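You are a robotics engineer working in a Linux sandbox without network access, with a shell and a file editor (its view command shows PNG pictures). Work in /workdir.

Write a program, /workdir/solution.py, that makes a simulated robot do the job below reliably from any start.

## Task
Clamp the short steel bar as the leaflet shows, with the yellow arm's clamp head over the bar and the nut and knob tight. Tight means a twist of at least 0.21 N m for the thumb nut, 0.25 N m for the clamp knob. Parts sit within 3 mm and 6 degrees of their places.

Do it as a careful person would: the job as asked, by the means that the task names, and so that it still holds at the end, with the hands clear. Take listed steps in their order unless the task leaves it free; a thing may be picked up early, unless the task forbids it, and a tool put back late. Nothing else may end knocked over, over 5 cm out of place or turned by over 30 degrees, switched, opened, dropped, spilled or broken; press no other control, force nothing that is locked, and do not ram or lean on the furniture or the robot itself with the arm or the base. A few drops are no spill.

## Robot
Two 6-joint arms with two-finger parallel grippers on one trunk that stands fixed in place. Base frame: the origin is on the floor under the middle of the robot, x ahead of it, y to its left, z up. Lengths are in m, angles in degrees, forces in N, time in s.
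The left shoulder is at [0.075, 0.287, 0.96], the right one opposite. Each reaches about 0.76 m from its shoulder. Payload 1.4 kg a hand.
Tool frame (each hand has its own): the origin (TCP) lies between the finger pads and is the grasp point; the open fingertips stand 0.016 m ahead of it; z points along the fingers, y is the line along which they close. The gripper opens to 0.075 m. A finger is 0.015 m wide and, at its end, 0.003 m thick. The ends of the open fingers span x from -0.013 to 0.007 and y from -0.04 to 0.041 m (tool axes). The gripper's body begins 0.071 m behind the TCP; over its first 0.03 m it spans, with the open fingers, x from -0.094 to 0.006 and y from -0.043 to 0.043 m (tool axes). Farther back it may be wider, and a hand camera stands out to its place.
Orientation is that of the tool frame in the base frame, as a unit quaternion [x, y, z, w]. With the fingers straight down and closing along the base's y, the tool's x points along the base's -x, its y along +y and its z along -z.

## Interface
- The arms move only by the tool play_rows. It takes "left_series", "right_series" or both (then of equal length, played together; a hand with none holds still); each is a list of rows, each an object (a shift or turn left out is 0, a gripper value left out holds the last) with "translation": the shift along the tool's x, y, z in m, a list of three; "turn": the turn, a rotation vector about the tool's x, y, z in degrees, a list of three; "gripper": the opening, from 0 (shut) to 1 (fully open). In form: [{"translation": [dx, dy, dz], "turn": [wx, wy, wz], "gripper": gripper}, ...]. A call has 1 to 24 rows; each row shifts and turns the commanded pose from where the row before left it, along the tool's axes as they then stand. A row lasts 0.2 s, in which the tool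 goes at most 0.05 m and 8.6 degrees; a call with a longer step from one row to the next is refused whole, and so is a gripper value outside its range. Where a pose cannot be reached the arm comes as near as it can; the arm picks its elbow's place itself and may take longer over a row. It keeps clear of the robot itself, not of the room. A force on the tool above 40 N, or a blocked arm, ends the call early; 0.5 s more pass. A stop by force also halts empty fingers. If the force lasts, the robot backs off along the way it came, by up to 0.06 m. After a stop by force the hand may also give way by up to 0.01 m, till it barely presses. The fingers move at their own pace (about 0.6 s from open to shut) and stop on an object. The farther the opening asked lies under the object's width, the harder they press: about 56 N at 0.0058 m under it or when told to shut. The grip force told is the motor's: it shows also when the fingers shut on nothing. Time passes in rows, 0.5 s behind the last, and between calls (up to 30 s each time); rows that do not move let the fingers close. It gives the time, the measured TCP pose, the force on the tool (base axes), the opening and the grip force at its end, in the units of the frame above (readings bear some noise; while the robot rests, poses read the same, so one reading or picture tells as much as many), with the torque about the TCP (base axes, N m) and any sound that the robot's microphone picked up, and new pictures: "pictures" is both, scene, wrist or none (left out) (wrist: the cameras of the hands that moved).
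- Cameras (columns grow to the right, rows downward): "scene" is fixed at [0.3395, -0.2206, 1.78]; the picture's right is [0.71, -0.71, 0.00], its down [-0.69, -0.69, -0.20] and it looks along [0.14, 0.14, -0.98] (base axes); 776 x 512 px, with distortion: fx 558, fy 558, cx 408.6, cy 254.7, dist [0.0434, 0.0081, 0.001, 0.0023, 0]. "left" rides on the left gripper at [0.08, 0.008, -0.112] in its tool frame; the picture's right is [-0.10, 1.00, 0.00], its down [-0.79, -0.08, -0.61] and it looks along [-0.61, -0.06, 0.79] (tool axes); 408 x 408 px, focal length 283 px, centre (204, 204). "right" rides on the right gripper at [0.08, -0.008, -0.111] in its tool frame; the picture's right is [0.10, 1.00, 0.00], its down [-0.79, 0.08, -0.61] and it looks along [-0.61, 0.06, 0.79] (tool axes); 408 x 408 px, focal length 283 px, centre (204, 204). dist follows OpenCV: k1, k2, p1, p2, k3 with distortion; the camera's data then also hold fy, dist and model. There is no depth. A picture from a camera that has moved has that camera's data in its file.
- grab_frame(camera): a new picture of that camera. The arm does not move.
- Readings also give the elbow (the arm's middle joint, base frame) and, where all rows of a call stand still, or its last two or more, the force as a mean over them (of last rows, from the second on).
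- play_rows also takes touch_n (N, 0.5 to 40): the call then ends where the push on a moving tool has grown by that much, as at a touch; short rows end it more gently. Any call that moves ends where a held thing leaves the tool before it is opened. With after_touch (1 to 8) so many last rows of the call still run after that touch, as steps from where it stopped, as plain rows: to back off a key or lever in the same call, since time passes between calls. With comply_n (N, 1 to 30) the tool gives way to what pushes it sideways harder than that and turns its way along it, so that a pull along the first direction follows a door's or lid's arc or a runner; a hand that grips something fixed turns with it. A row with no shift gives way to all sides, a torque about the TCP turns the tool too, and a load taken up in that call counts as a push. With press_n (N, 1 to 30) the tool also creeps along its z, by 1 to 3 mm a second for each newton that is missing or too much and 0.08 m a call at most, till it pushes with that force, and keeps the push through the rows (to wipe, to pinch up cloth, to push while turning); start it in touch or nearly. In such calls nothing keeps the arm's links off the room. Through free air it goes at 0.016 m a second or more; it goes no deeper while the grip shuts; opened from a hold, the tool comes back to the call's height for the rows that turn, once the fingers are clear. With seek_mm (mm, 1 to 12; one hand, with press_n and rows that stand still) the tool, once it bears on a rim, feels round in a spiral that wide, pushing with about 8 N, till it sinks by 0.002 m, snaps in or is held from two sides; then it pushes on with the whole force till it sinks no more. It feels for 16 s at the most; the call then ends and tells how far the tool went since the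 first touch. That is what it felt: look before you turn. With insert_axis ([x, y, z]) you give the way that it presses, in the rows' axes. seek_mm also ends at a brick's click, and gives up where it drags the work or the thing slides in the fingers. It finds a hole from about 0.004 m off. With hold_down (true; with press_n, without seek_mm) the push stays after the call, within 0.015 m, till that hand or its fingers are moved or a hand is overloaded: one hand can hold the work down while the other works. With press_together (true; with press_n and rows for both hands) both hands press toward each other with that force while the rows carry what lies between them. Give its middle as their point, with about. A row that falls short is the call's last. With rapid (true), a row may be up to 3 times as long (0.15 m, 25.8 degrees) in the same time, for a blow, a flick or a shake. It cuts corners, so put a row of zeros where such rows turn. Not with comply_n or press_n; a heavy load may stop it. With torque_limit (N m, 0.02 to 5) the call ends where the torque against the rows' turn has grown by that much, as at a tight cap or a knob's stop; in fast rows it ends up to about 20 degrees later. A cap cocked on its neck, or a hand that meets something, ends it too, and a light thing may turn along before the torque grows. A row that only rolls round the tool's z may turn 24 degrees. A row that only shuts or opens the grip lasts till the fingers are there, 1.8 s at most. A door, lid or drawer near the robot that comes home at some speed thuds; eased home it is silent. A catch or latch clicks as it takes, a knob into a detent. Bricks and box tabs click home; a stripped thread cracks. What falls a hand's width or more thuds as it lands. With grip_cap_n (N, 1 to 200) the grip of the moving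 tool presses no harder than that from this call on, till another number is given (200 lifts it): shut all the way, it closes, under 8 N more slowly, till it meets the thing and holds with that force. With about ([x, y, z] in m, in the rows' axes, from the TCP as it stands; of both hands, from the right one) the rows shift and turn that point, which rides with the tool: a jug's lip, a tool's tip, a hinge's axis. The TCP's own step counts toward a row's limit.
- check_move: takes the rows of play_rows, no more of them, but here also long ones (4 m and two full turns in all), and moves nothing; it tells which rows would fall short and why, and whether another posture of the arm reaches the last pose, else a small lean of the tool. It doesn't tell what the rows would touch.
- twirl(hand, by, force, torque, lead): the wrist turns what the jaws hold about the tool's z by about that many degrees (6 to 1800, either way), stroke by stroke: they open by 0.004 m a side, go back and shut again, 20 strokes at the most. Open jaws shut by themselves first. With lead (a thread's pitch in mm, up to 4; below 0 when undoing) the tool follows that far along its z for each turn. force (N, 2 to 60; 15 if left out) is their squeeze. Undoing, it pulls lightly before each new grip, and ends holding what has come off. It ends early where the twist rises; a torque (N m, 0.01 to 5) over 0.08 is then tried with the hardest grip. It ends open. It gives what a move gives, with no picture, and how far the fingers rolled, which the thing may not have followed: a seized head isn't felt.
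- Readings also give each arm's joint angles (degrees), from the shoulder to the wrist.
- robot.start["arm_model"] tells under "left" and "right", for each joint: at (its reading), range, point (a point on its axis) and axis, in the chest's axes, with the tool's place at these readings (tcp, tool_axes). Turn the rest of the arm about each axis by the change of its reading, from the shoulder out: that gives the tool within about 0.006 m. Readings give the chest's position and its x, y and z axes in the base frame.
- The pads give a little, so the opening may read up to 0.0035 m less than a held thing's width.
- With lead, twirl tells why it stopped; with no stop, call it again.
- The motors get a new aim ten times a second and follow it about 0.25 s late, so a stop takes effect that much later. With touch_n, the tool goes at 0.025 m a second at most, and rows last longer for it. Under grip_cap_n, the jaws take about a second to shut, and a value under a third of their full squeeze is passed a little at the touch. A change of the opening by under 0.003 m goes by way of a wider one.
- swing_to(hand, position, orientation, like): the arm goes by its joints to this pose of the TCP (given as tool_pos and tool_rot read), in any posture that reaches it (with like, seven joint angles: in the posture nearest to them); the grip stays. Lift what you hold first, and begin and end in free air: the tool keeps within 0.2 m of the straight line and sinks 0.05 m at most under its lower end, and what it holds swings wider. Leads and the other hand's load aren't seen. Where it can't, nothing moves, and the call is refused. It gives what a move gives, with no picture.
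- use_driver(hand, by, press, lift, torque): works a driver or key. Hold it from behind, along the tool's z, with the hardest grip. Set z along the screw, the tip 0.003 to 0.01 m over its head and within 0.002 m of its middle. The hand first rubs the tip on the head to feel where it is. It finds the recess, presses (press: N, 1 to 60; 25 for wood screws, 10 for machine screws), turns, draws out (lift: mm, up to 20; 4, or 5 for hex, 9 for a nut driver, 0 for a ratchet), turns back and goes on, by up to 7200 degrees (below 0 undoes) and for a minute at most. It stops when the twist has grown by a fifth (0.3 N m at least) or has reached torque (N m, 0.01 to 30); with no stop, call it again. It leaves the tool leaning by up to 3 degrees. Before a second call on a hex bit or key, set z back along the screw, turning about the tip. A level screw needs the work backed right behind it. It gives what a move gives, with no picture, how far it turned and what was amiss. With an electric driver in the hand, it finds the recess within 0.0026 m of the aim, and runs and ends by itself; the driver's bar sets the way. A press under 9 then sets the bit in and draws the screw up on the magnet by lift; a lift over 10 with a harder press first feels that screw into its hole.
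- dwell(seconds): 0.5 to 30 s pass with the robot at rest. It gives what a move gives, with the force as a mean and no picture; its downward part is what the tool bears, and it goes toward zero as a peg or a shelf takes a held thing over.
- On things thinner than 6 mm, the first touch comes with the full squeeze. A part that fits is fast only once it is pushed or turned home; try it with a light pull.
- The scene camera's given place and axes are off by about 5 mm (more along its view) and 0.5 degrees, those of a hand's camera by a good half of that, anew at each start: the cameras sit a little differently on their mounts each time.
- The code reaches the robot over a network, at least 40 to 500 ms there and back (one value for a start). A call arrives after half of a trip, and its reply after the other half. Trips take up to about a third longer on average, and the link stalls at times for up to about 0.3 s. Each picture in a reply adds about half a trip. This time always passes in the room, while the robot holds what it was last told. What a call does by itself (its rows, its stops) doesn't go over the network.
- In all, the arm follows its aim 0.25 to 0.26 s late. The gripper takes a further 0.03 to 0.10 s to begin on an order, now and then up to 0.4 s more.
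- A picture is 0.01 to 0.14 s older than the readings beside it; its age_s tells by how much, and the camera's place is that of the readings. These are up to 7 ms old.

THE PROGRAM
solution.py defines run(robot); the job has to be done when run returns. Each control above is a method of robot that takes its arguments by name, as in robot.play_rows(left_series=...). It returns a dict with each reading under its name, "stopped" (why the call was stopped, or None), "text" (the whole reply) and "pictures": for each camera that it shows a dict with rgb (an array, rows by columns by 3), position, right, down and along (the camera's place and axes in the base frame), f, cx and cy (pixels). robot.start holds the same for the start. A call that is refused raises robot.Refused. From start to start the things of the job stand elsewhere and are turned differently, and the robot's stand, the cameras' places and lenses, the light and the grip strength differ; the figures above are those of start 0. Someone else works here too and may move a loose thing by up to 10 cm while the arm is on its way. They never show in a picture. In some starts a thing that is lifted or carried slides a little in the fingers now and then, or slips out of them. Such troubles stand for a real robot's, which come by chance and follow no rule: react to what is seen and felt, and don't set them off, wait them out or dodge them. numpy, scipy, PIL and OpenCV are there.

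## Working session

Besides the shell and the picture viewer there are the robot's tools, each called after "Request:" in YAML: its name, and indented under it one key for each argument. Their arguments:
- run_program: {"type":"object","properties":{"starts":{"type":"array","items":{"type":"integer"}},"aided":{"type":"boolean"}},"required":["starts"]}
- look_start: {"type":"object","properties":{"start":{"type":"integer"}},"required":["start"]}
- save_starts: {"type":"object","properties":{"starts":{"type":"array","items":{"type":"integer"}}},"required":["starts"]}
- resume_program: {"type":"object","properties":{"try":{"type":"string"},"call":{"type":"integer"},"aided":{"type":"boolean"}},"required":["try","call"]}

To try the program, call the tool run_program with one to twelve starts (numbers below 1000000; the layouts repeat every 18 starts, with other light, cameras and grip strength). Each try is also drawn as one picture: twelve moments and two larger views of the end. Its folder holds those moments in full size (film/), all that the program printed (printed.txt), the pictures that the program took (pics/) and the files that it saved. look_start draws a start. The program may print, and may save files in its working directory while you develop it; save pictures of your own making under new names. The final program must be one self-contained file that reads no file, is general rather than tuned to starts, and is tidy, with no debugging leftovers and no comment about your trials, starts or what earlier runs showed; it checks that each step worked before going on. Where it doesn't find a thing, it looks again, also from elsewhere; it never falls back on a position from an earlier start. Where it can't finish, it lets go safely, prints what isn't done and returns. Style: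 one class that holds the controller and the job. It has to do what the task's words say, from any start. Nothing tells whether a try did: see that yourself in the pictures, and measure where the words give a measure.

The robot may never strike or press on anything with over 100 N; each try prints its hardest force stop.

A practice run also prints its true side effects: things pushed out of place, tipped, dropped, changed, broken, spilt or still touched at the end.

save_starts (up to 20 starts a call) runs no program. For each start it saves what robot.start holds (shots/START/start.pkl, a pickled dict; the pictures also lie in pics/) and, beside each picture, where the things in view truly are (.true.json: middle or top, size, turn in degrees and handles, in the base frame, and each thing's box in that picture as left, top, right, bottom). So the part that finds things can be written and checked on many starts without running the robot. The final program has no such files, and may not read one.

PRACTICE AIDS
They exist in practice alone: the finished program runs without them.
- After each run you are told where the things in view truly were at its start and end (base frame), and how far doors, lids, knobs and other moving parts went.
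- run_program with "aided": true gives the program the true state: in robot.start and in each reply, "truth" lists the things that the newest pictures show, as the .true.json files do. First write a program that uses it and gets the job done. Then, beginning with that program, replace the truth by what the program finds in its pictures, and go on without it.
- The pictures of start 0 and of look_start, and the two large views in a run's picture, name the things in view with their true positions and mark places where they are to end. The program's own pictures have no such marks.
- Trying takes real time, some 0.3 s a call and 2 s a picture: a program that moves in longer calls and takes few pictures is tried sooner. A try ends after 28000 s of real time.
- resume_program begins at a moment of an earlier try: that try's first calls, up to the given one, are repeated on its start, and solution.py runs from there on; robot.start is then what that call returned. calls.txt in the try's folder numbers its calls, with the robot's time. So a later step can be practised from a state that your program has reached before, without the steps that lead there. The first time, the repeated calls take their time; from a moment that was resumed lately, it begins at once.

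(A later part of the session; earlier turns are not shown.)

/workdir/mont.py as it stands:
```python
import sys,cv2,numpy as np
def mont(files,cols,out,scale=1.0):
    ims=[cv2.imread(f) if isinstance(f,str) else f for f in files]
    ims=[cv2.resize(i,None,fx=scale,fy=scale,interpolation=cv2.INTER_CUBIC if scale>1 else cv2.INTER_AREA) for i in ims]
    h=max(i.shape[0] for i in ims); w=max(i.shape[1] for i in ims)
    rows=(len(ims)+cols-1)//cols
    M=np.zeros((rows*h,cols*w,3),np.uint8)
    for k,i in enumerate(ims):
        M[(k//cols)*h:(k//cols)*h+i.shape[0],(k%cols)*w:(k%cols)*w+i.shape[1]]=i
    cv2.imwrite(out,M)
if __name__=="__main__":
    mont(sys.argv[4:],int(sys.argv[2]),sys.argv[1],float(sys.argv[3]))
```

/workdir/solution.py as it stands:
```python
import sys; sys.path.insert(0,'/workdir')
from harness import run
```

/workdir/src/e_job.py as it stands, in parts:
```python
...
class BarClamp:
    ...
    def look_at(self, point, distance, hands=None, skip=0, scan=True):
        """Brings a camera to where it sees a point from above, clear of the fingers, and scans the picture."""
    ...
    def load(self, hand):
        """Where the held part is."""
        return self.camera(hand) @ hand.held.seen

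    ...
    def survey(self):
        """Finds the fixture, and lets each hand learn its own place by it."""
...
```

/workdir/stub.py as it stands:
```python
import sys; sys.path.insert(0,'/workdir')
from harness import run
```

```bash
cd /workdir && python3 mont.py v/a.png 3 0.55 runs/039_start5/dbg/0045r.jpg runs/039_start5/dbg/0049r.jpg runs/033_start2/dbg/0029l.jpg runs/033_start3/dbg/0112r.jpg runs/038_start5/dbg/0144l.jpg runs/039_start4/dbg/0134r.jpg; python3 - <<'P'
import pickle
R=pickle.load(open('fits.pkl','rb'))
for o,fs in R:
    if any(k in o[0] for k in('039_start5/ck/v0045r','039_start5/ck/v0049r','033_start2/ck/v0029l','033_start3/ck/v0112r','038_start5/ck/v0144l','039_start4/ck/v0134r','034_start1/ck/v0019l')):
        print(o[0][5:],o[2],o[4])
        for f in sorted(fs,key=lambda f:-f['merit'])[:5]: print('    ',f['up'],' '.join('%s %.2f'%(k[:3],f[k]) for k in('share','matched','merit','total','cover','overlap','err')))
P
```

```text
033_start2/ck/v0029l.pkl vee block 0
     [ 0.1  1.  -0. ] sha 0.55 mat 77.68 mer 75.19 tot 141.42 cov 0.92 ove 0.81 err 6.97
     [ 0. -0.  1.] sha 0.52 mat 72.95 mer 72.55 tot 140.86 cov 0.99 ove 0.97 err 0.86
     [ 0. -0.  1.] sha 0.52 mat 72.90 mer 70.94 tot 141.25 cov 0.99 ove 0.75 err 0.83
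     [-1.  0. -0.] sha 0.60 mat 69.15 mer 65.29 tot 115.80 cov 0.88 ove 0.76 err 12.31
     [ 0.  0. -1.] sha 0.76 mat 65.33 mer 65.23 tot 85.44 cov 0.98 ove 0.95 err 0.76
033_start3/ck/v0112r.pkl thumb nut 180
     [ 0.  0. -1.] sha 0.34 mat 32.53 mer 32.09 tot 94.72 cov 0.90 ove 0.90 err 3.39
     [0. 0. 1.] sha 0.41 mat 28.29 mer 28.01 tot 68.94 cov 0.87 ove 0.84 err 2.53
034_start1/ck/v0019l.pkl vee block 90
     [0. 1. 0.] sha 0.28 mat 31.63 mer 29.80 tot 111.82 cov 0.80 ove 0.68 err 16.34
038_start5/ck/v0144l.pkl end stop 0
     [ 0. -0.  1.] sha 0.53 mat 79.46 mer 79.19 tot 149.14 cov 0.98 ove 0.96 err 1.39
     [-1.  0.  0.] sha 0.55 mat 79.20 mer 79.15 tot 143.90 cov 0.99 ove 0.96 err 1.74
     [-1. -0. -0.] sha 0.55 mat 78.88 mer 78.82 tot 143.92 cov 0.99 ove 0.96 err 1.73
     [-1.  0.  0.] sha 0.53 mat 73.11 mer 71.55 tot 137.30 cov 0.99 ove 0.81 err 1.66
     [-1.  0.  0.] sha 0.53 mat 72.57 mer 70.94 tot 137.09 cov 0.99 ove 0.81 err 1.76
039_start4/ck/v0134r.pkl end stop 180
     [-1.  0.  0.] sha 0.62 mat 55.18 mer 54.03 tot 89.07 cov 0.80 ove 0.46 err 8.66
     [-1.  0.  0.] sha 0.62 mat 55.14 mer 53.97 tot 88.30 cov 0.79 ove 0.46 err 8.68
     [0. 0. 1.] sha 0.49 mat 55.61 mer 52.68 tot 112.66 cov 0.79 ove 0.46 err 4.66
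     [0. 0. 1.] sha 0.48 mat 52.57 mer 50.56 tot 108.54 cov 0.79 ove 0.48 err 2.24
     [0. 0. 1.] sha 0.56 mat 47.35 mer 45.76 tot 83.93 cov 0.84 ove 0.54 err 1.69
039_start5/ck/v0045r.pkl vee block 180
     [ 0. -0.  1.] sha 0.65 mat 101.68 mer 99.95 tot 157.36 cov 0.98 ove 0.74 err 1.43
     [0. 0. 1.] sha 0.61 mat 95.85 mer 94.83 tot 157.35 cov 0.95 ove 0.81 err 3.46
     [ 0.  0. -1.] sha 0.74 mat 95.63 mer 93.91 tot 129.72 cov 1.00 ove 0.74 err 2.03
     [ 0. -0. -1.] sha 0.66 mat 85.64 mer 85.08 tot 129.55 cov 0.96 ove 0.82 err 3.51
     [ 0. -0. -1.] sha 0.73 mat 59.61 mer 59.26 tot 81.33 cov 1.00 ove 0.98 err 0.72
039_start5/ck/v0049r.pkl vee block 180
     [-0. -0.  1.] sha 0.42 mat 51.84 mer 51.32 tot 123.09 cov 1.00 ove 0.96 err 1.19
     [-0. -0.  1.] sha 0.42 mat 52.11 mer 50.02 tot 123.05 cov 1.00 ove 0.77 err 1.17
     [ 0. -0.  1.] sha 0.42 mat 51.56 mer 49.55 tot 123.11 cov 1.00 ove 0.77 err 1.10
     [ 0. -0. -1.] sha 0.63 mat 42.76 mer 42.45 tot 68.00 cov 1.00 ove 0.98 err 1.02
     [ 0. -0. -1.] sha 0.65 mat 43.98 mer 42.10 tot 68.00 cov 1.00 ove 0.79 err 0.99
```

View /workdir/v/a.png

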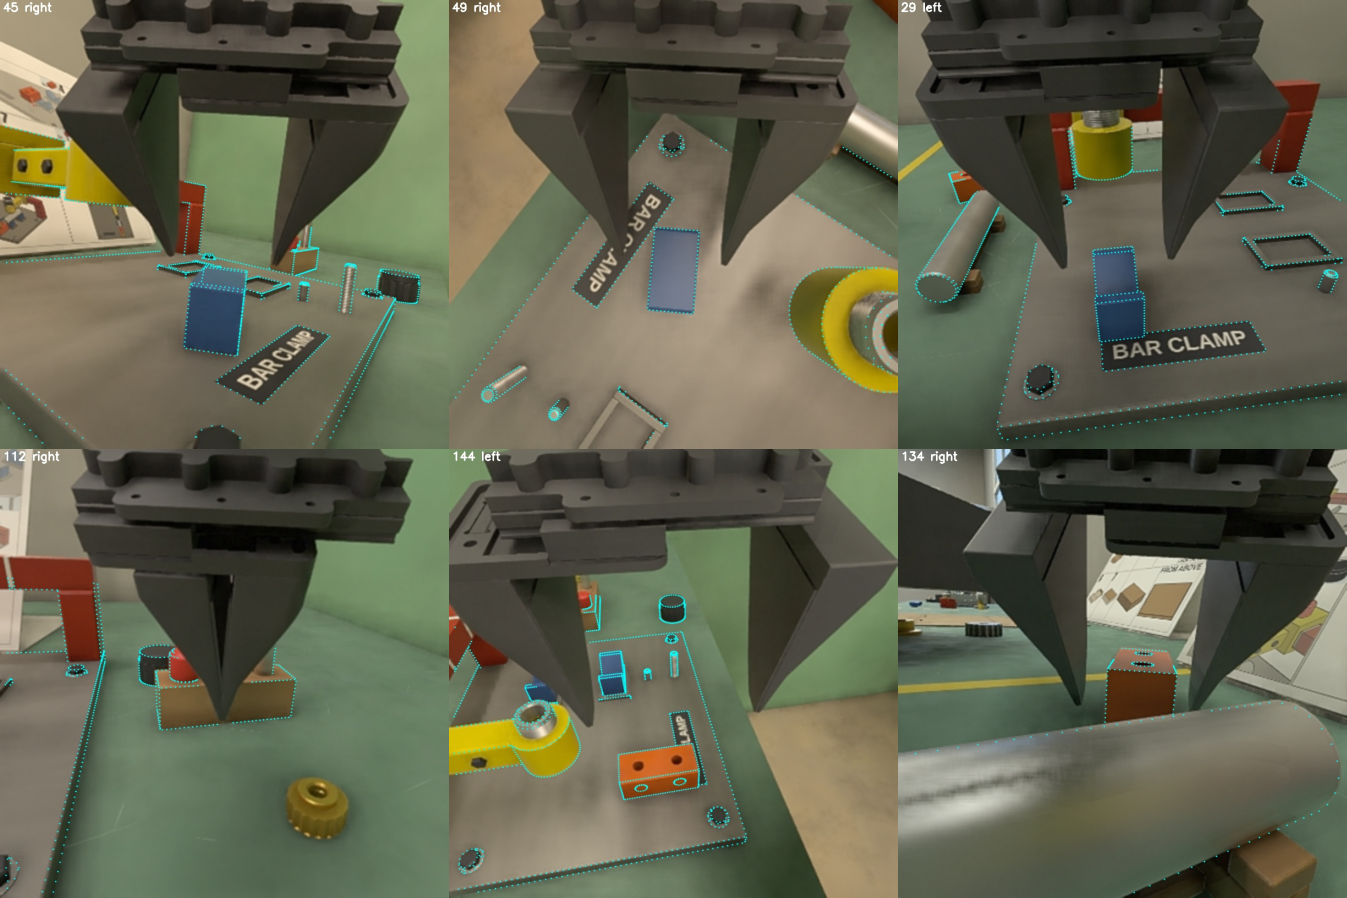

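```bash
cd /workdir && ./build && python3 -c "import solution" && wc solution.py
```

```text
 1724 11539 93372 solution.py
```

Request:
run_program:
  starts: [115,117]

```text
start 115: the program ran to its end; ended at 1680 s after 664 calls; force stops 0; side effects: none; picture: runs/040_start115/film.png
truly, at the start (base frame, m): vee block middle [0.209, 0.087, 0.755], turned 5.0 degrees; vee block middle [0.237, 0.184, 0.755], turned 96.0 degrees; end stop middle [0.322, 0.238, 0.753], turned -64.0 degrees; short steel bar middle [0.326, 0.148, 0.76], turned -45.0 degrees; index pin middle [0.601, -0.141, 0.767], turned -45.0 degrees; small ram middle [0.644, -0.184, 0.776], turned -45.0 degrees; thumb nut middle [0.695, -0.137, 0.748], turned 82.0 degrees; clamp knob middle [0.522, -0.234, 0.754], turned -55.0 degrees; small clamp arm middle [0.447, 0.108, 0.832], slid to 0.0 (shut 0.0, open 0.164); leaflet middle [0.589, 0.274, 0.873], turned -52.0 degrees
truly, at the end (base frame, m): vee block middle [0.518, -0.005, 0.767], turned 135.0 degrees; vee block middle [0.464, -0.059, 0.767], turned -45.0 degrees; end stop middle [0.425, -0.099, 0.765], turned -45.0 degrees; short steel bar middle [0.49, -0.033, 0.783], turned -45.0 degrees; index pin middle [0.601, -0.141, 0.767], turned -45.0 degrees; small ram middle [0.644, -0.183, 0.776], turned -42.0 degrees; thumb nut middle [0.414, -0.109, 0.785], turned 123.0 degrees; clamp knob middle [0.522, -0.234, 0.754], turned -55.0 degrees; shaft collar middle [0.12, 0.523, 0.748], turned -45.0 degrees; leaflet middle [0.589, 0.274, 0.873], turned -52.0 degrees; flat parts box right back ear middle [0.007, 0.585, 0.741], turned to 0.0 degrees (shut 90.0, open 0.0); flat parts box right side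 middle [-0.05, 0.527, 0.741], turned to 0.0 degrees (shut 90.0, open 0.0)
truly, parts that move: small clamp arm slides from 0 (shut) to 164 (open) mm: 0 at the start, 0 to 130.3 on the way, 130.3 at the end; flat parts box right side turns from 90 (shut) to 0 (open) degrees: 0 at the start, 0 to 0 on the way, 0 at the end; flat parts box right back ear turns from 90 (shut) to 0 (open) degrees: 0 at the start, 0 to 0 on the way, 0 at the end; flat parts box right lid wing turns from 90 (shut) to 0 (open) degrees: 0 at the start, 0 to 0 on the way, 0 at the end
Stopped: the index pin is not in its place. Not done: index pin in; ram in the clamp head; clamp knob tight.

start 117: the program ran to its end; ended at 985 s after 496 calls; force stops 0; side effects: none; picture: runs/040_start117/film.png
truly, at the start (base frame, m): vee block middle [0.515, -0.027, 0.755], turned -162.0 degrees; vee block middle [0.383, -0.079, 0.755], turned -24.0 degrees; end stop middle [0.46, 0.108, 0.753], turned 143.0 degrees; short steel bar middle [0.485, -0.076, 0.76], turned -90.0 degrees; index pin middle [0.475, -0.475, 0.767], turned -90.0 degrees; small ram middle [0.475, -0.535, 0.776], turned -90.0 degrees; thumb nut middle [0.552, -0.506, 0.748], turned 134.0 degrees; clamp knob middle [0.391, -0.614, 0.754], turned -154.0 degrees; brass flange middle [0.425, 0.335, 0.749], turned -90.0 degrees; flat parts box right front ear middle [0.403, 0.458, 0.741], turned to -0.0 degrees (shut 90.0, open 0.0); steel pinion middle [0.515, 0.325, 0.748], turned -90.0 degrees; flat parts box right side middle [0.487, 0.458, 0.741], turned to 0.0 degrees (shut 90.0, open 0.0); flat parts box inner wall middle [0.358, 0.575, 0.741], turned to 0.0 degrees (shut 90.0, open 0.0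); flat parts box wall top middle [0.381, 0.575, 0.741], turned to -0.0 degrees (shut 90.0, open 0.0); flat parts box front wall middle [0.405, 0.575, 0.741], turned to -0.0 degrees (shut 90.0, open 0.0); small clamp arm middle [0.543, -0.19, 0.832], slid to 0.0 (shut 0.0, open 0.164)
truly, at the end (base frame, m): vee block middle [0.437, -0.32, 0.767], turned 90.0 degrees; vee block middle [0.513, -0.32, 0.767], turned -90.0 degrees; end stop middle [0.381, -0.32, 0.765], turned 90.0 degrees; short steel bar middle [0.474, -0.32, 0.782], turned -90.0 degrees; index pin middle [0.589, -0.319, 0.851], turned -20.0 degrees; small ram middle [0.475, -0.32, 0.83], turned -97.0 degrees; thumb nut middle [0.365, -0.32, 0.785], turned 156.0 degrees; clamp knob middle [0.475, -0.319, 0.86], turned 54.0 degrees; flat parts box right front ear middle [0.403, 0.458, 0.741], turned to -0.0 degrees (shut 90.0, open 0.0); brass flange middle [0.425, 0.335, 0.749], turned -90.0 degrees; small clamp arm middle [0.543, -0.319, 0.832], slid to 0.1294 (shut 0.0, open 0.164); flat parts box inner wall middle [0.358, 0.575, 0.741], turned to 0.0 degrees (shut 90.0, open 0.0); flat parts box wall top middle [0.381, 0.575, 0.741], turned to -0.0 degrees (shut 90.0, open 0.0); flat parts box front wall middle [0.405, 0.575, 0.741], turned to -0.0 degrees (shut 90.0, open 0.0); flat parts box right side middle [0.487, 0.458, 0.741], turned to 0.0 degrees (shut 90.0, open 0.0); steel pinion middle [0.515, 0.325, 0.748], turned -90.0 degrees
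truly, parts that move: flat parts box right front ear turns from 90 (shut) to 0 (open) degrees: -0 at the start, -0 to -0 on the way, -0 at the end; flat parts box right side turns from 90 (shut) to 0 (open) degrees: 0 at the start, 0 to 0 on the way, 0 at the end; flat parts box inner wall turns from 90 (shut) to 0 (open) degrees: 0 at the start, 0 to 0 on the way, 0 at the end; flat parts box wall top turns from 90 (shut) to 0 (open) degrees: -0 at the start, -0 to -0 on the way, -0 at the end; flat parts box front wall turns from 90 (shut) to 0 (open) degrees: -0 at the start, -0 to -0 on the way, -0 at the end; small clamp arm slides from 0 (shut) to 164 (open) mm: 0 at the start, 0 to 130.9 on the way, 129.4 at the end; flat parts box right back ear turns from 90 (shut) to 0 (open) degrees: 0 at the start, 0 to 0 on the way, 0 at the end
The bar is clamped.
```

```bash
cd /workdir; ls runs/040_start115; tail -130 runs/040_start115/calls.txt | cut -c1-150 | awk 'NR%3==0'; ls runs/040_start115/pics | tail -100 | tr '\n' ' ' | sed 's/[0-9a-z_]*.json//g'
```

```text
calls.txt
film
film.png
pics
printed.txt
solution.py
537 1280.9 s grab_frame
540 1285.8 s play_rows
543 1292.2 s play_rows
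546 1301.6 s play_rows
549 1313.6 s play_rows
552 1323.0 s play_rows
555 1334.2 s play_rows
558 1356.0 s play_rows
561 1359.0 s play_rows
564 1362.0 s play_rows
567 1365.6 s grab_frame
570 1375.2 s play_rows
573 1386.0 s play_rows
576 1396.2 s play_rows
579 1406.3 s play_rows
582 1417.8 s play_rows
585 1433.9 s play_rows
588 1444.8 s play_rows
591 1456.2 s play_rows
594 1467.7 s play_rows
597 1476.1 s play_rows
600 1486.7 s play_rows
603 1505.3 s play_rows
606 1516.4 s play_rows
609 1527.9 s play_rows
612 1538.5 s play_rows
615 1546.4 s play_rows
618 1557.3 s play_rows
621 1578.1 s play_rows
624 1580.7 s play_rows
627 1583.7 s play_rows
630 1587.0 s grab_frame
633 1596.8 s play_rows
636 1607.8 s play_rows
639 1617.7 s play_rows
642 1627.7 s play_rows
645 1639.2 s play_rows
648 1658.3 s play_rows
651 1661.3 s play_rows
654 1665.1 s play_rows
657 1667.9 s play_rows
660 1671.2 s grab_frame
663 1675.3 s play_rows
 643_right.png  646_right.png  647_right.png  648_right.png  650_left.png  651_left.png  653_right.png  654_right.png  656_left.png  657_left.png  658_left.png  660_right.png  661_right.png  662_right.png  664_right.png  666_right.png  667_right.png  669_left.png  670_left.png  672_right.png  673_right.png  675_left.png  676_left.png  677_left.png  679_right.png  680_right.png  681_right.png  685_right.png  688_right.png  690_right.png  693_right.png  694_right.png  695_right.png  696_right.png  697_right.png  698_right.png  700_left.png  701_left.png  702_left.png  703_left.png  704_left.png  706_right.png  707_right.png  708_right.png  709_right.png  712_right.png  719_right.png  721_right.png  724_right.png  727_right.png 
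```

```bash
cd /workdir && cd runs/040_start115/pics && python3 /workdir/mont.py /workdir/v/a.png 6 0.55 $(ls *_left.png *_right.png | awk -F_ '$1>=669 && $1<=727' | head -30)
```

```text
(no output)
```

View /workdir/v/a.png

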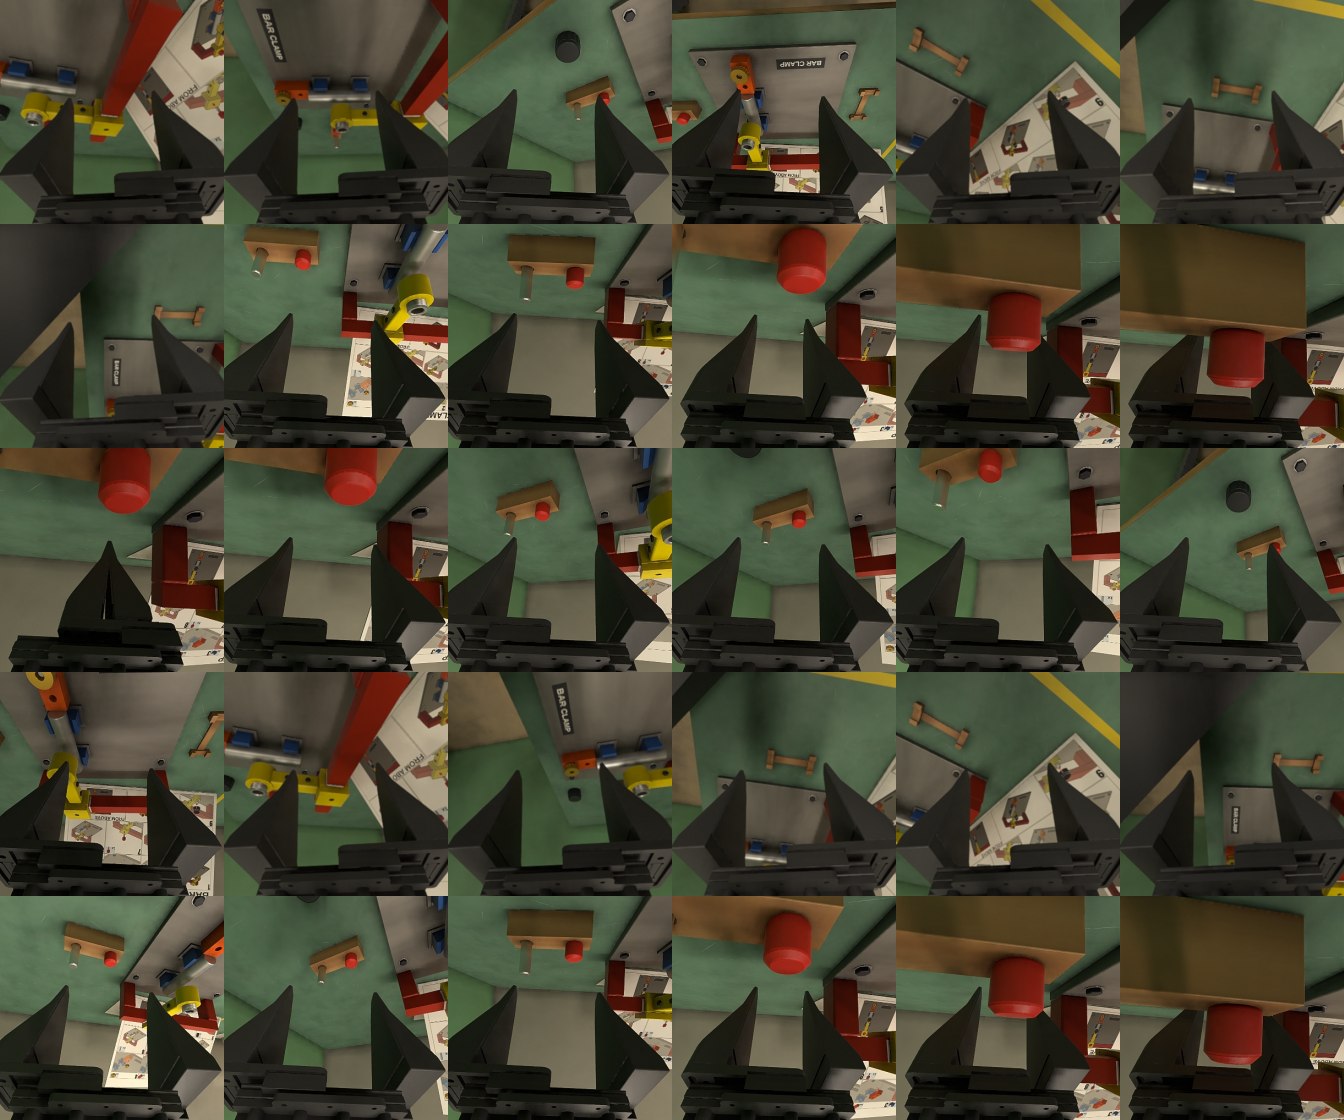

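```bash
cd /workdir && cp solution.py fallback.py && cp stub.py solution.py && cat > cfg.py <<'P'
def job(s):
    s.survey()
    for x,y,d in ((185,0,300),(230,-60,260),(-310,0,300),(-290,60,260)):
        s.look_at(np.array([x,y,0]),d)
    print([p.name for p in s.parts if p.pose is None])
P
```

```text
(no output)
```

Request:
run_program:
  starts: [115,200,201,202,203,204,205,206,207,208,209,210]
  aided: true

```text
start 115: the program ran to its end; ended at 44 s after 10 calls; force stops 0; side effects: none; picture: runs/041_start115/film.png
truly, at the start (base frame, m): vee block middle [0.209, 0.087, 0.755], turned 5.0 degrees; vee block middle [0.237, 0.184, 0.755], turned 96.0 degrees; end stop middle [0.322, 0.238, 0.753], turned -64.0 degrees; short steel bar middle [0.326, 0.148, 0.76], turned -45.0 degrees; index pin middle [0.601, -0.141, 0.767], turned -45.0 degrees; small ram middle [0.644, -0.184, 0.776], turned -45.0 degrees; thumb nut middle [0.695, -0.137, 0.748], turned 82.0 degrees; clamp knob middle [0.522, -0.234, 0.754], turned -55.0 degrees; small clamp arm middle [0.447, 0.108, 0.832], slid to 0.0 (shut 0.0, open 0.164); leaflet middle [0.589, 0.274, 0.873], turned -52.0 degrees
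truly, at the end (base frame, m): vee block middle [0.209, 0.087, 0.755], turned 5.0 degrees; vee block middle [0.237, 0.184, 0.755], turned 96.0 degrees; end stop middle [0.322, 0.238, 0.753], turned -64.0 degrees; short steel bar middle [0.326, 0.148, 0.76], turned -45.0 degrees; index pin middle [0.601, -0.141, 0.767], turned -45.0 degrees; small ram middle [0.644, -0.184, 0.776], turned -45.0 degrees; thumb nut middle [0.695, -0.137, 0.748], turned 82.0 degrees; clamp knob middle [0.522, -0.234, 0.754], turned -55.0 degrees; small clamp arm middle [0.447, 0.108, 0.832], slid to 0.0 (shut 0.0, open 0.164); leaflet middle [0.589, 0.274, 0.873], turned -52.0 degrees; shaft collar middle [0.12, 0.523, 0.748], turned -45.0 degrees
truly, parts that move: small clamp arm slides from 0 (shut) to 164 (open) mm: 0 at the start, 0 to 0 on the way, 0 at the end; flat parts box right side turns from 90 (shut) to 0 (open) degrees: 0 at the start, 0 to 0 on the way, 0 at the end
['index pin']

start 200: the program ran to its end; ended at 47 s after 10 calls; force stops 0; side effects: none; picture: runs/041_start200/film.png
truly, at the start (base frame, m): vee block middle [0.274, 0.261, 0.755], turned -25.0 degrees; vee block middle [0.2, 0.096, 0.755], turned -58.0 degrees; end stop middle [0.402, 0.253, 0.753], turned 70.0 degrees; short steel bar middle [0.326, 0.148, 0.76], turned -45.0 degrees; index pin middle [0.601, -0.141, 0.767], turned -45.0 degrees; small ram middle [0.643, -0.184, 0.776], turned -45.0 degrees; thumb nut middle [0.754, -0.201, 0.748], turned 24.0 degrees; clamp knob middle [0.531, -0.196, 0.754], turned 157.0 degrees; small clamp arm middle [0.447, 0.108, 0.832], slid to 0.0 (shut 0.0, open 0.164); leaflet middle [0.687, 0.31, 0.873], turned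 -41.0 degrees
truly, at the end (base frame, m): vee block middle [0.274, 0.261, 0.755], turned -25.0 degrees; vee block middle [0.2, 0.096, 0.755], turned -58.0 degrees; end stop middle [0.402, 0.253, 0.753], turned 70.0 degrees; short steel bar middle [0.326, 0.148, 0.76], turned -45.0 degrees; index pin middle [0.601, -0.141, 0.767], turned -45.0 degrees; small ram middle [0.643, -0.184, 0.776], turned -45.0 degrees; thumb nut middle [0.754, -0.201, 0.748], turned 24.0 degrees; clamp knob middle [0.531, -0.196, 0.754], turned 157.0 degrees; small clamp arm middle [0.447, 0.108, 0.832], slid to 0.0 (shut 0.0, open 0.164); leaflet middle [0.687, 0.31, 0.873], turned -41.0 degrees; shaft collar middle [0.12, 0.523, 0.748], turned -45.0 degrees
truly, parts that move: small clamp arm slides from 0 (shut) to 164 (open) mm: 0 at the start, 0 to 0 on the way, 0 at the end; flat parts box right side turns from 90 (shut) to 0 (open) degrees: 0 at the start, 0 to 0 on the way, 0 at the end
[]

start 201: the program ran to its end; ended at 46 s after 10 calls; force stops 0; side effects: none; picture: runs/041_start201/film.png
truly, at the start (base frame, m): vee block middle [0.254, 0.35, 0.755], turned -152.0 degrees; vee block middle [0.291, 0.25, 0.755], turned -9.0 degrees; end stop middle [0.376, 0.451, 0.753], turned 29.0 degrees; short steel bar middle [0.361, 0.325, 0.76], turned -45.0 degrees; index pin middle [0.636, 0.035, 0.767], turned -45.0 degrees; small ram middle [0.679, -0.007, 0.776], turned -45.0 degrees; thumb nut middle [0.58, -0.027, 0.748], turned -169.0 degrees; clamp knob middle [0.682, 0.098, 0.754], turned -167.0 degrees; small clamp arm middle [0.483, 0.285, 0.832], slid to 0.0 (shut 0.0, open 0.164); leaflet middle [0.595, 0.488, 0.873],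 turned -53.0 degrees
truly, at the end (base frame, m): vee block middle [0.254, 0.35, 0.755], turned -152.0 degrees; vee block middle [0.291, 0.25, 0.755], turned -9.0 degrees; end stop middle [0.376, 0.451, 0.753], turned 29.0 degrees; short steel bar middle [0.361, 0.325, 0.76], turned -45.0 degrees; index pin middle [0.636, 0.035, 0.767], turned -45.0 degrees; small ram middle [0.679, -0.007, 0.776], turned -45.0 degrees; thumb nut middle [0.58, -0.027, 0.748], turned -169.0 degrees; clamp knob middle [0.682, 0.098, 0.754], turned -167.0 degrees; small clamp arm middle [0.483, 0.285, 0.832], slid to 0.0 (shut 0.0, open 0.164); leaflet middle [0.595, 0.488, 0.873], turned -53.0 degrees; steel pinion middle [0.099, 0.629, 0.748], turned -45.0 degrees; shaft collar middle [0.156, 0.7, 0.748], turned -45.0 degrees
truly, parts that move: small clamp arm slides from 0 (shut) to 164 (open) mm: 0 at the start, 0 to 0 on the way, 0 at the end
[]

start 202: the program ran to its end; ended at 42 s after 10 calls; force stops 0; side effects: none; picture: runs/041_start202/film.png
truly, at the start (base frame, m): vee block middle [0.22, 0.052, 0.755], turned 3.0 degrees; vee block middle [0.263, 0.191, 0.755], turned 178.0 degrees; end stop middle [0.274, 0.31, 0.753], turned 168.0 degrees; short steel bar middle [0.326, 0.148, 0.76], turned -45.0 degrees; index pin middle [0.601, -0.141, 0.767], turned -45.0 degrees; small ram middle [0.643, -0.184, 0.776], turned -45.0 degrees; thumb nut middle [0.619, -0.263, 0.748], turned -63.0 degrees; clamp knob middle [0.665, -0.033, 0.754], turned -73.0 degrees; small clamp arm middle [0.447, 0.108, 0.832], slid to 0.0 (shut 0.0, open 0.164); leaflet middle [0.531, 0.299, 0.873], turned -48.0 degrees
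truly, at the end (base frame, m): vee block middle [0.22, 0.052, 0.755], turned 3.0 degrees; vee block middle [0.263, 0.191, 0.755], turned 178.0 degrees; end stop middle [0.274, 0.31, 0.753], turned 168.0 degrees; short steel bar middle [0.326, 0.148, 0.76], turned -45.0 degrees; index pin middle [0.601, -0.141, 0.767], turned -45.0 degrees; small ram middle [0.643, -0.184, 0.776], turned -45.0 degrees; thumb nut middle [0.619, -0.263, 0.748], turned -63.0 degrees; clamp knob middle [0.665, -0.033, 0.754], turned -73.0 degrees; small clamp arm middle [0.447, 0.108, 0.832], slid to 0.0 (shut 0.0, open 0.164); leaflet middle [0.531, 0.299, 0.873], turned -48.0 degrees; shaft collar middle [0.12, 0.523, 0.748], turned -45.0 degrees
truly, parts that move: small clamp arm slides from 0 (shut) to 164 (open) mm: 0 at the start, 0 to 0 on the way, 0 at the end; flat parts box right back ear turns from 90 (shut) to 0 (open) degrees: 0 at the start, 0 to 0 on the way, 0 at the end; flat parts box right lid wing turns from 90 (shut) to 0 (open) degrees: 0 at the start, 0 to 0 on the way, 0 at the end; flat parts box right side turns from 90 (shut) to 0 (open) degrees: 0 at the start, 0 to 0 on the way, 0 at the end
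['vee block']

start 203: the program ran to its end; ended at 47 s after 10 calls; force stops 0; side effects: none; picture: runs/041_start203/film.png
truly, at the start (base frame, m): vee block middle [0.301, 0.201, 0.755], turned 26.0 degrees; vee block middle [0.195, 0.072, 0.755], turned 87.0 degrees; end stop middle [0.192, 0.186, 0.753], turned -61.0 degrees; short steel bar middle [0.326, 0.148, 0.76], turned -45.0 degrees; index pin middle [0.601, -0.141, 0.767], turned -45.0 degrees; small ram middle [0.644, -0.184, 0.776], turned -45.0 degrees; thumb nut middle [0.712, -0.224, 0.748], turned 102.0 degrees; clamp knob middle [0.506, -0.232, 0.754], turned 156.0 degrees; small clamp arm middle [0.447, 0.108, 0.832], slid to 0.0 (shut 0.0, open 0.164); leaflet middle [0.641, 0.237, 0.873], turned -37.0 degrees
truly, at the end (base frame, m): vee block middle [0.301, 0.201, 0.755], turned 26.0 degrees; vee block middle [0.195, 0.072, 0.755], turned 87.0 degrees; end stop middle [0.192, 0.186, 0.753], turned -61.0 degrees; short steel bar middle [0.326, 0.148, 0.76], turned -45.0 degrees; index pin middle [0.601, -0.141, 0.767], turned -45.0 degrees; small ram middle [0.644, -0.184, 0.776], turned -45.0 degrees; thumb nut middle [0.712, -0.224, 0.748], turned 102.0 degrees; clamp knob middle [0.506, -0.232, 0.754], turned 156.0 degrees; small clamp arm middle [0.447, 0.108, 0.832], slid to 0.0 (shut 0.0, open 0.164); leaflet middle [0.641, 0.237, 0.873], turned -37.0 degrees; shaft collar middle [0.12, 0.523, 0.748], turned -45.0 degrees
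truly, parts that move: small clamp arm slides from 0 (shut) to 164 (open) mm: 0 at the start, 0 to 0 on the way, 0 at the end; flat parts box right lid wing turns from 90 (shut) to 0 (open) degrees: 0 at the start, 0 to 0 on the way, 0 at the end
['vee block']

start 204: the program ran to its end; ended at 41 s after 10 calls; force stops 0; side effects: none; picture: runs/041_start204/film.png
truly, at the start (base frame, m): vee block middle [0.229, 0.135, 0.755], turned 22.0 degrees; vee block middle [0.381, 0.255, 0.755], turned -44.0 degrees; end stop middle [0.32, 0.312, 0.753], turned -50.0 degrees; short steel bar middle [0.326, 0.148, 0.76], turned -45.0 degrees; index pin middle [0.601, -0.141, 0.767], turned -45.0 degrees; small ram middle [0.644, -0.184, 0.776], turned -45.0 degrees; thumb nut middle [0.523, -0.185, 0.748], turned 153.0 degrees; clamp knob middle [0.688, -0.262, 0.754], turned 59.0 degrees; small clamp arm middle [0.447, 0.108, 0.832], slid to 0.0 (shut 0.0, open 0.164); leaflet middle [0.657, 0.298, 0.873], turned -55.0 degrees
truly, at the end (base frame, m): vee block middle [0.229, 0.135, 0.755], turned 22.0 degrees; vee block middle [0.381, 0.255, 0.755], turned -44.0 degrees; end stop middle [0.32, 0.312, 0.753], turned -50.0 degrees; short steel bar middle [0.326, 0.148, 0.76], turned -45.0 degrees; index pin middle [0.601, -0.141, 0.767], turned -45.0 degrees; small ram middle [0.644, -0.184, 0.776], turned -45.0 degrees; thumb nut middle [0.523, -0.185, 0.748], turned 153.0 degrees; clamp knob middle [0.688, -0.262, 0.754], turned 59.0 degrees; small clamp arm middle [0.447, 0.108, 0.832], slid to 0.0 (shut 0.0, open 0.164); leaflet middle [0.657, 0.298, 0.873], turned -55.0 degrees
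truly, parts that move: small clamp arm slides from 0 (shut) to 164 (open) mm: 0 at the start, 0 to 0 on the way, 0 at the end; flat parts box right lid wing turns from 90 (shut) to 0 (open) degrees: 0 at the start, 0 to 0 on the way, 0 at the end
[]

start 205: the program ran to its end; ended at 42 s after 10 calls; force stops 0; side effects: none; picture: runs/041_start205/film.png
truly, at the start (base frame, m): vee block middle [0.209, 0.087, 0.755], turned 5.0 degrees; vee block middle [0.237, 0.184, 0.755], turned 96.0 degrees; end stop middle [0.322, 0.238, 0.753], turned -64.0 degrees; short steel bar middle [0.326, 0.148, 0.76], turned -45.0 degrees; index pin middle [0.601, -0.141, 0.767], turned -45.0 degrees; small ram middle [0.644, -0.184, 0.776], turned -45.0 degrees; thumb nut middle [0.695, -0.137, 0.748], turned 82.0 degrees; clamp knob middle [0.522, -0.234, 0.754], turned -55.0 degrees; small clamp arm middle [0.447, 0.108, 0.832], slid to 0.0 (shut 0.0, open 0.164); leaflet middle [0.589, 0.274, 0.873], turned -52.0 degrees
truly, at the end (base frame, m): vee block middle [0.209, 0.087, 0.755], turned 5.0 degrees; vee block middle [0.237, 0.184, 0.755], turned 96.0 degrees; end stop middle [0.322, 0.238, 0.753], turned -64.0 degrees; short steel bar middle [0.326, 0.148, 0.76], turned -45.0 degrees; index pin middle [0.601, -0.141, 0.767], turned -45.0 degrees; small ram middle [0.644, -0.184, 0.776], turned -45.0 degrees; thumb nut middle [0.695, -0.137, 0.748], turned 82.0 degrees; clamp knob middle [0.522, -0.234, 0.754], turned -55.0 degrees; small clamp arm middle [0.447, 0.108, 0.832], slid to 0.0 (shut 0.0, open 0.164); leaflet middle [0.589, 0.274, 0.873], turned -52.0 degrees; shaft collar middle [0.12, 0.523, 0.748], turned -45.0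 degrees
truly, parts that move: small clamp arm slides from 0 (shut) to 164 (open) mm: 0 at the start, 0 to 0 on the way, 0 at the end; flat parts box right lid wing turns from 90 (shut) to 0 (open) degrees: 0 at the start, 0 to 0 on the way, 0 at the end; flat parts box right side turns from 90 (shut) to 0 (open) degrees: 0 at the start, 0 to 0 on the way, 0 at the end
[]

start 206: the program ran to its end; ended at 40 s after 10 calls; force stops 0; side effects: none; picture: runs/041_start206/film.png
truly, at the start (base frame, m): vee block middle [0.265, 0.106, 0.755], turned -46.0 degrees; vee block middle [0.487, 0.31, 0.755], turned 127.0 degrees; end stop middle [0.277, 0.332, 0.753], turned 66.0 degrees; short steel bar middle [0.361, 0.183, 0.76], turned -45.0 degrees; index pin middle [0.636, -0.106, 0.767], turned -45.0 degrees; small ram middle [0.679, -0.148, 0.776], turned -45.0 degrees; thumb nut middle [0.498, -0.202, 0.748], turned 131.0 degrees; clamp knob middle [0.636, -0.253, 0.754], turned -14.0 degrees; small clamp arm middle [0.483, 0.143, 0.832], slid to 0.0 (shut 0.0, open 0.164)
truly, at the end (base frame, m): vee block middle [0.265, 0.106, 0.755], turned -46.0 degrees; vee block middle [0.487, 0.31, 0.755], turned 127.0 degrees; end stop middle [0.277, 0.332, 0.753], turned 66.0 degrees; short steel bar middle [0.361, 0.183, 0.76], turned -45.0 degrees; index pin middle [0.636, -0.106, 0.767], turned -45.0 degrees; small ram middle [0.679, -0.148, 0.776], turned -45.0 degrees; thumb nut middle [0.498, -0.202, 0.748], turned 131.0 degrees; clamp knob middle [0.636, -0.253, 0.754], turned -14.0 degrees; small clamp arm middle [0.483, 0.143, 0.832], slid to 0.0 (shut 0.0, open 0.164); leaflet middle [0.677, 0.349, 0.873], turned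 -47.0 degrees
truly, parts that move: small clamp arm slides from 0 (shut) to 164 (open) mm: 0 at the start, 0 to 0 on the way, 0 at the end; flat parts box right lid wing turns from 90 (shut) to 0 (open) degrees: 0 at the start, 0 to 0 on the way, 0 at the end
[]

start 207: the program ran to its end; ended at 47 s after 12 calls; force stops 0; side effects: none; picture: runs/041_start207/film.png
truly, at the start (base frame, m): vee block middle [0.515, -0.027, 0.755], turned -162.0 degrees; vee block middle [0.383, -0.079, 0.755], turned -24.0 degrees; end stop middle [0.46, 0.108, 0.753], turned 143.0 degrees; short steel bar middle [0.485, -0.076, 0.76], turned -90.0 degrees; index pin middle [0.475, -0.475, 0.767], turned -90.0 degrees; small ram middle [0.475, -0.535, 0.776], turned -90.0 degrees; thumb nut middle [0.551, -0.506, 0.748], turned 134.0 degrees; clamp knob middle [0.391, -0.614, 0.754], turned -154.0 degrees; brass flange middle [0.425, 0.335, 0.749], turned -90.0 degrees; flat parts box right front ear middle [0.404, 0.458, 0.741], turned to -0.0 degrees (shut 90.0, open 0.0); steel pinion middle [0.515, 0.325, 0.748], turned -90.0 degrees; flat parts box right side middle [0.487, 0.458, 0.741], turned to 0.0 degrees (shut 90.0, open 0.0); flat parts box inner wall middle [0.358, 0.575, 0.741], turned to 0.0 degrees (shut 90.0, open 0.0); flat parts box wall top middle [0.381, 0.575, 0.741], turned to -0.0 degrees (shut 90.0, open 0.0); flat parts box front wall middle [0.405, 0.575, 0.741], turned to -0.0 degrees (shut 90.0, open 0.0); shaft collar middle [0.605, 0.335, 0.748], turned -90.0 degrees
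truly, at the end (base frame, m): vee block middle [0.515, -0.027, 0.755], turned -162.0 degrees; vee block middle [0.383, -0.079, 0.755], turned -24.0 degrees; end stop middle [0.46, 0.108, 0.753], turned 143.0 degrees; short steel bar middle [0.485, -0.076, 0.76], turned -90.0 degrees; index pin middle [0.475, -0.475, 0.767], turned -90.0 degrees; thumb nut middle [0.551, -0.506, 0.748], turned 134.0 degrees; clamp knob middle [0.391, -0.614, 0.754], turned -154.0 degrees; small clamp arm middle [0.543, -0.19, 0.832], slid to 0.0 (shut 0.0, open 0.164); steel pinion middle [0.515, 0.325, 0.748], turned -90.0 degrees; leaflet middle [0.766, -0.334, 0.873], turned -93.0 degrees; shaft collar middle [0.605, 0.335, 0.748], turned -90.0 degrees; flat parts box right back ear middle [0.569, 0.458, 0.741], turned to 0.0 degrees (shut 90.0, open 0.0)
truly, parts that move: flat parts box right front ear turns from 90 (shut) to 0 (open) degrees: -0 at the start, -0 to -0 on the way, -0 at the end; flat parts box right side turns from 90 (shut) to 0 (open) degrees: 0 at the start, 0 to 0 on the way, 0 at the end; flat parts box inner wall turns from 90 (shut) to 0 (open) degrees: 0 at the start, 0 to 0 on the way, 0 at the end; flat parts box wall top turns from 90 (shut) to 0 (open) degrees: -0 at the start, -0 to -0 on the way, -0 at the end; flat parts box front wall turns from 90 (shut) to 0 (open) degrees: -0 at the start, -0 to -0 on the way, -0 at the end; small clamp arm slides from 0 (shut) to 164 (open) mm: 0 at the start, 0 to 0 on the way, 0 at the end; flat parts box right back ear turns from 90 (shut) to 0 (open) degrees: 0 at the start, 0 to 0 on the way, 0 at the end
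[]

start 208: the program ran to its end; ended at 41 s after 11 calls; force stops 0; side effects: none; picture: runs/041_start208/film.png
truly, at the start (base frame, m): vee block middle [0.325, -0.085, 0.755], turned -127.0 degrees; vee block middle [0.44, 0.008, 0.755], turned -63.0 degrees; end stop middle [0.357, 0.009, 0.753], turned 31.0 degrees; short steel bar middle [0.485, -0.076, 0.76], turned -90.0 degrees; index pin middle [0.475, -0.475, 0.767], turned -90.0 degrees; small ram middle [0.475, -0.535, 0.776], turned -90.0 degrees; thumb nut middle [0.57, -0.55, 0.748], turned -8.0 degrees; clamp knob middle [0.316, -0.376, 0.754], turned -141.0 degrees; brass flange middle [0.425, 0.335, 0.749], turned -90.0 degrees; flat parts box right front ear middle [0.404, 0.458, 0.741], turned to -0.0 degrees (shut 90.0, open 0.0); steel pinion middle [0.515, 0.325, 0.748], turned -90.0 degrees; flat parts box right side middle [0.487, 0.458, 0.741], turned to 0.0 degrees (shut 90.0, open 0.0); flat parts box inner wall middle [0.358, 0.575, 0.741], turned to 0.0 degrees (shut 90.0, open 0.0); flat parts box wall top middle [0.381, 0.575, 0.741], turned to -0.0 degrees (shut 90.0, open 0.0); flat parts box front wall middle [0.405, 0.575, 0.741], turned to -0.0 degrees (shut 90.0, open 0.0); shaft collar middle [0.605, 0.335, 0.748], turned -90.0 degrees
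truly, at the end (base frame, m): vee block middle [0.325, -0.085, 0.755], turned -127.0 degrees; vee block middle [0.44, 0.008, 0.755], turned -63.0 degrees; end stop middle [0.357, 0.009, 0.753], turned 31.0 degrees; short steel bar middle [0.485, -0.076, 0.76], turned -90.0 degrees; index pin middle [0.475, -0.475, 0.767], turned -90.0 degrees; small ram middle [0.475, -0.535, 0.776], turned -90.0 degrees; thumb nut middle [0.57, -0.55, 0.748], turned -8.0 degrees; clamp knob middle [0.316, -0.376, 0.754], turned -141.0 degrees; small clamp arm middle [0.543, -0.19, 0.832], slid to 0.0 (shut 0.0, open 0.164); leaflet middle [0.8, -0.129, 0.873], turned -78.0 degrees; steel pinion middle [0.515, 0.325, 0.748], turned -90.0 degrees; flat parts box right back ear middle [0.569, 0.458, 0.741], turned to 0.0 degrees (shut 90.0, open 0.0); shaft collar middle [0.605, 0.335, 0.748], turned -90.0 degrees; flat parts box back wall middle [0.57, 0.575, 0.741], turned to -0.0 degrees (shut 90.0, open 0.0)
truly, parts that move: flat parts box right front ear turns from 90 (shut) to 0 (open) degrees: -0 at the start, -0 to -0 on the way, -0 at the end; flat parts box right side turns from 90 (shut) to 0 (open) degrees: 0 at the start, 0 to 0 on the way, 0 at the end; flat parts box inner wall turns from 90 (shut) to 0 (open) degrees: 0 at the start, 0 to 0 on the way, 0 at the end; flat parts box wall top turns from 90 (shut) to 0 (open) degrees: -0 at the start, -0 to -0 on the way, -0 at the end; flat parts box front wall turns from 90 (shut) to 0 (open) degrees: -0 at the start, -0 to -0 on the way, -0 at the end; small clamp arm slides from 0 (shut) to 164 (open) mm: 0 at the start, 0 to 0 on the way, 0 at the end; flat parts box back wall turns from 90 (shut) to 0 (open) degrees: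 -0 at the start, -0 to -0 on the way, -0 at the end; flat parts box right back ear turns from 90 (shut) to 0 (open) degrees: 0 at the start, 0 to 0 on the way, 0 at the end
[]

start 209: the program ran to its end; ended at 45 s after 10 calls; force stops 0; side effects: none; picture: runs/041_start209/film.png
truly, at the start (base frame, m): vee block middle [0.244, 0.062, 0.755], turned -115.0 degrees; vee block middle [0.347, 0.278, 0.755], turned 104.0 degrees; end stop middle [0.195, 0.182, 0.753], turned -24.0 degrees; short steel bar middle [0.326, 0.148, 0.76], turned -45.0 degrees; index pin middle [0.601, -0.141, 0.767], turned -45.0 degrees; small ram middle [0.643, -0.184, 0.776], turned -45.0 degrees; thumb nut middle [0.535, -0.173, 0.748], turned -90.0 degrees; clamp knob middle [0.717, -0.197, 0.754], turned 47.0 degrees; small clamp arm middle [0.447, 0.108, 0.832], slid to 0.0 (shut 0.0, open 0.164); leaflet middle [0.635, 0.292, 0.873], turned -50.0 degrees
truly, at the end (base frame, m): vee block middle [0.244, 0.062, 0.755], turned -115.0 degrees; vee block middle [0.347, 0.278, 0.755], turned 104.0 degrees; end stop middle [0.195, 0.182, 0.753], turned -24.0 degrees; short steel bar middle [0.326, 0.148, 0.76], turned -45.0 degrees; index pin middle [0.601, -0.141, 0.767], turned -45.0 degrees; small ram middle [0.643, -0.184, 0.776], turned -45.0 degrees; thumb nut middle [0.535, -0.173, 0.748], turned -90.0 degrees; clamp knob middle [0.717, -0.197, 0.754], turned 47.0 degrees; small clamp arm middle [0.447, 0.108, 0.832], slid to 0.0 (shut 0.0, open 0.164); leaflet middle [0.635, 0.292, 0.873], turned -50.0 degrees
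truly, parts that move: small clamp arm slides from 0 (shut) to 164 (open) mm: 0 at the start, 0 to 0 on the way, 0 at the end; flat parts box right lid wing turns from 90 (shut) to 0 (open) degrees: 0 at the start, 0 to 0 on the way, 0 at the end
[]

start 210: the program ran to its end; ended at 45 s after 10 calls; force stops 0; side effects: none; picture: runs/041_start210/film.png
truly, at the start (base frame, m): vee block middle [0.339, 0.24, 0.755], turned -14.0 degrees; vee block middle [0.216, 0.064, 0.755], turned -123.0 degrees; end stop middle [0.209, 0.171, 0.753], turned 24.0 degrees; short steel bar middle [0.361, 0.113, 0.76], turned -45.0 degrees; index pin middle [0.636, -0.177, 0.767], turned -45.0 degrees; small ram middle [0.679, -0.219, 0.776], turned -45.0 degrees; thumb nut middle [0.653, -0.328, 0.748], turned -27.0 degrees; clamp knob middle [0.545, -0.237, 0.754], turned 38.0 degrees; small clamp arm middle [0.483, 0.073, 0.832], slid to 0.0 (shut 0.0, open 0.164); leaflet middle [0.593, 0.25, 0.873], turned -45.0 degrees
truly, at the end (base frame, m): vee block middle [0.339, 0.24, 0.755], turned -14.0 degrees; vee block middle [0.216, 0.064, 0.755], turned -123.0 degrees; end stop middle [0.209, 0.171, 0.753], turned 24.0 degrees; short steel bar middle [0.361, 0.113, 0.76], turned -45.0 degrees; index pin middle [0.636, -0.177, 0.767], turned -45.0 degrees; small ram middle [0.679, -0.219, 0.776], turned -45.0 degrees; thumb nut middle [0.653, -0.328, 0.748], turned -27.0 degrees; clamp knob middle [0.545, -0.237, 0.754], turned 38.0 degrees; small clamp arm middle [0.483, 0.073, 0.832], slid to 0.0 (shut 0.0, open 0.164); leaflet middle [0.593, 0.25, 0.873], turned -45.0 degrees
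truly, parts that move: small clamp arm slides from 0 (shut) to 164 (open) mm: 0 at the start, 0 to 0 on the way, 0 at the end
[]
```

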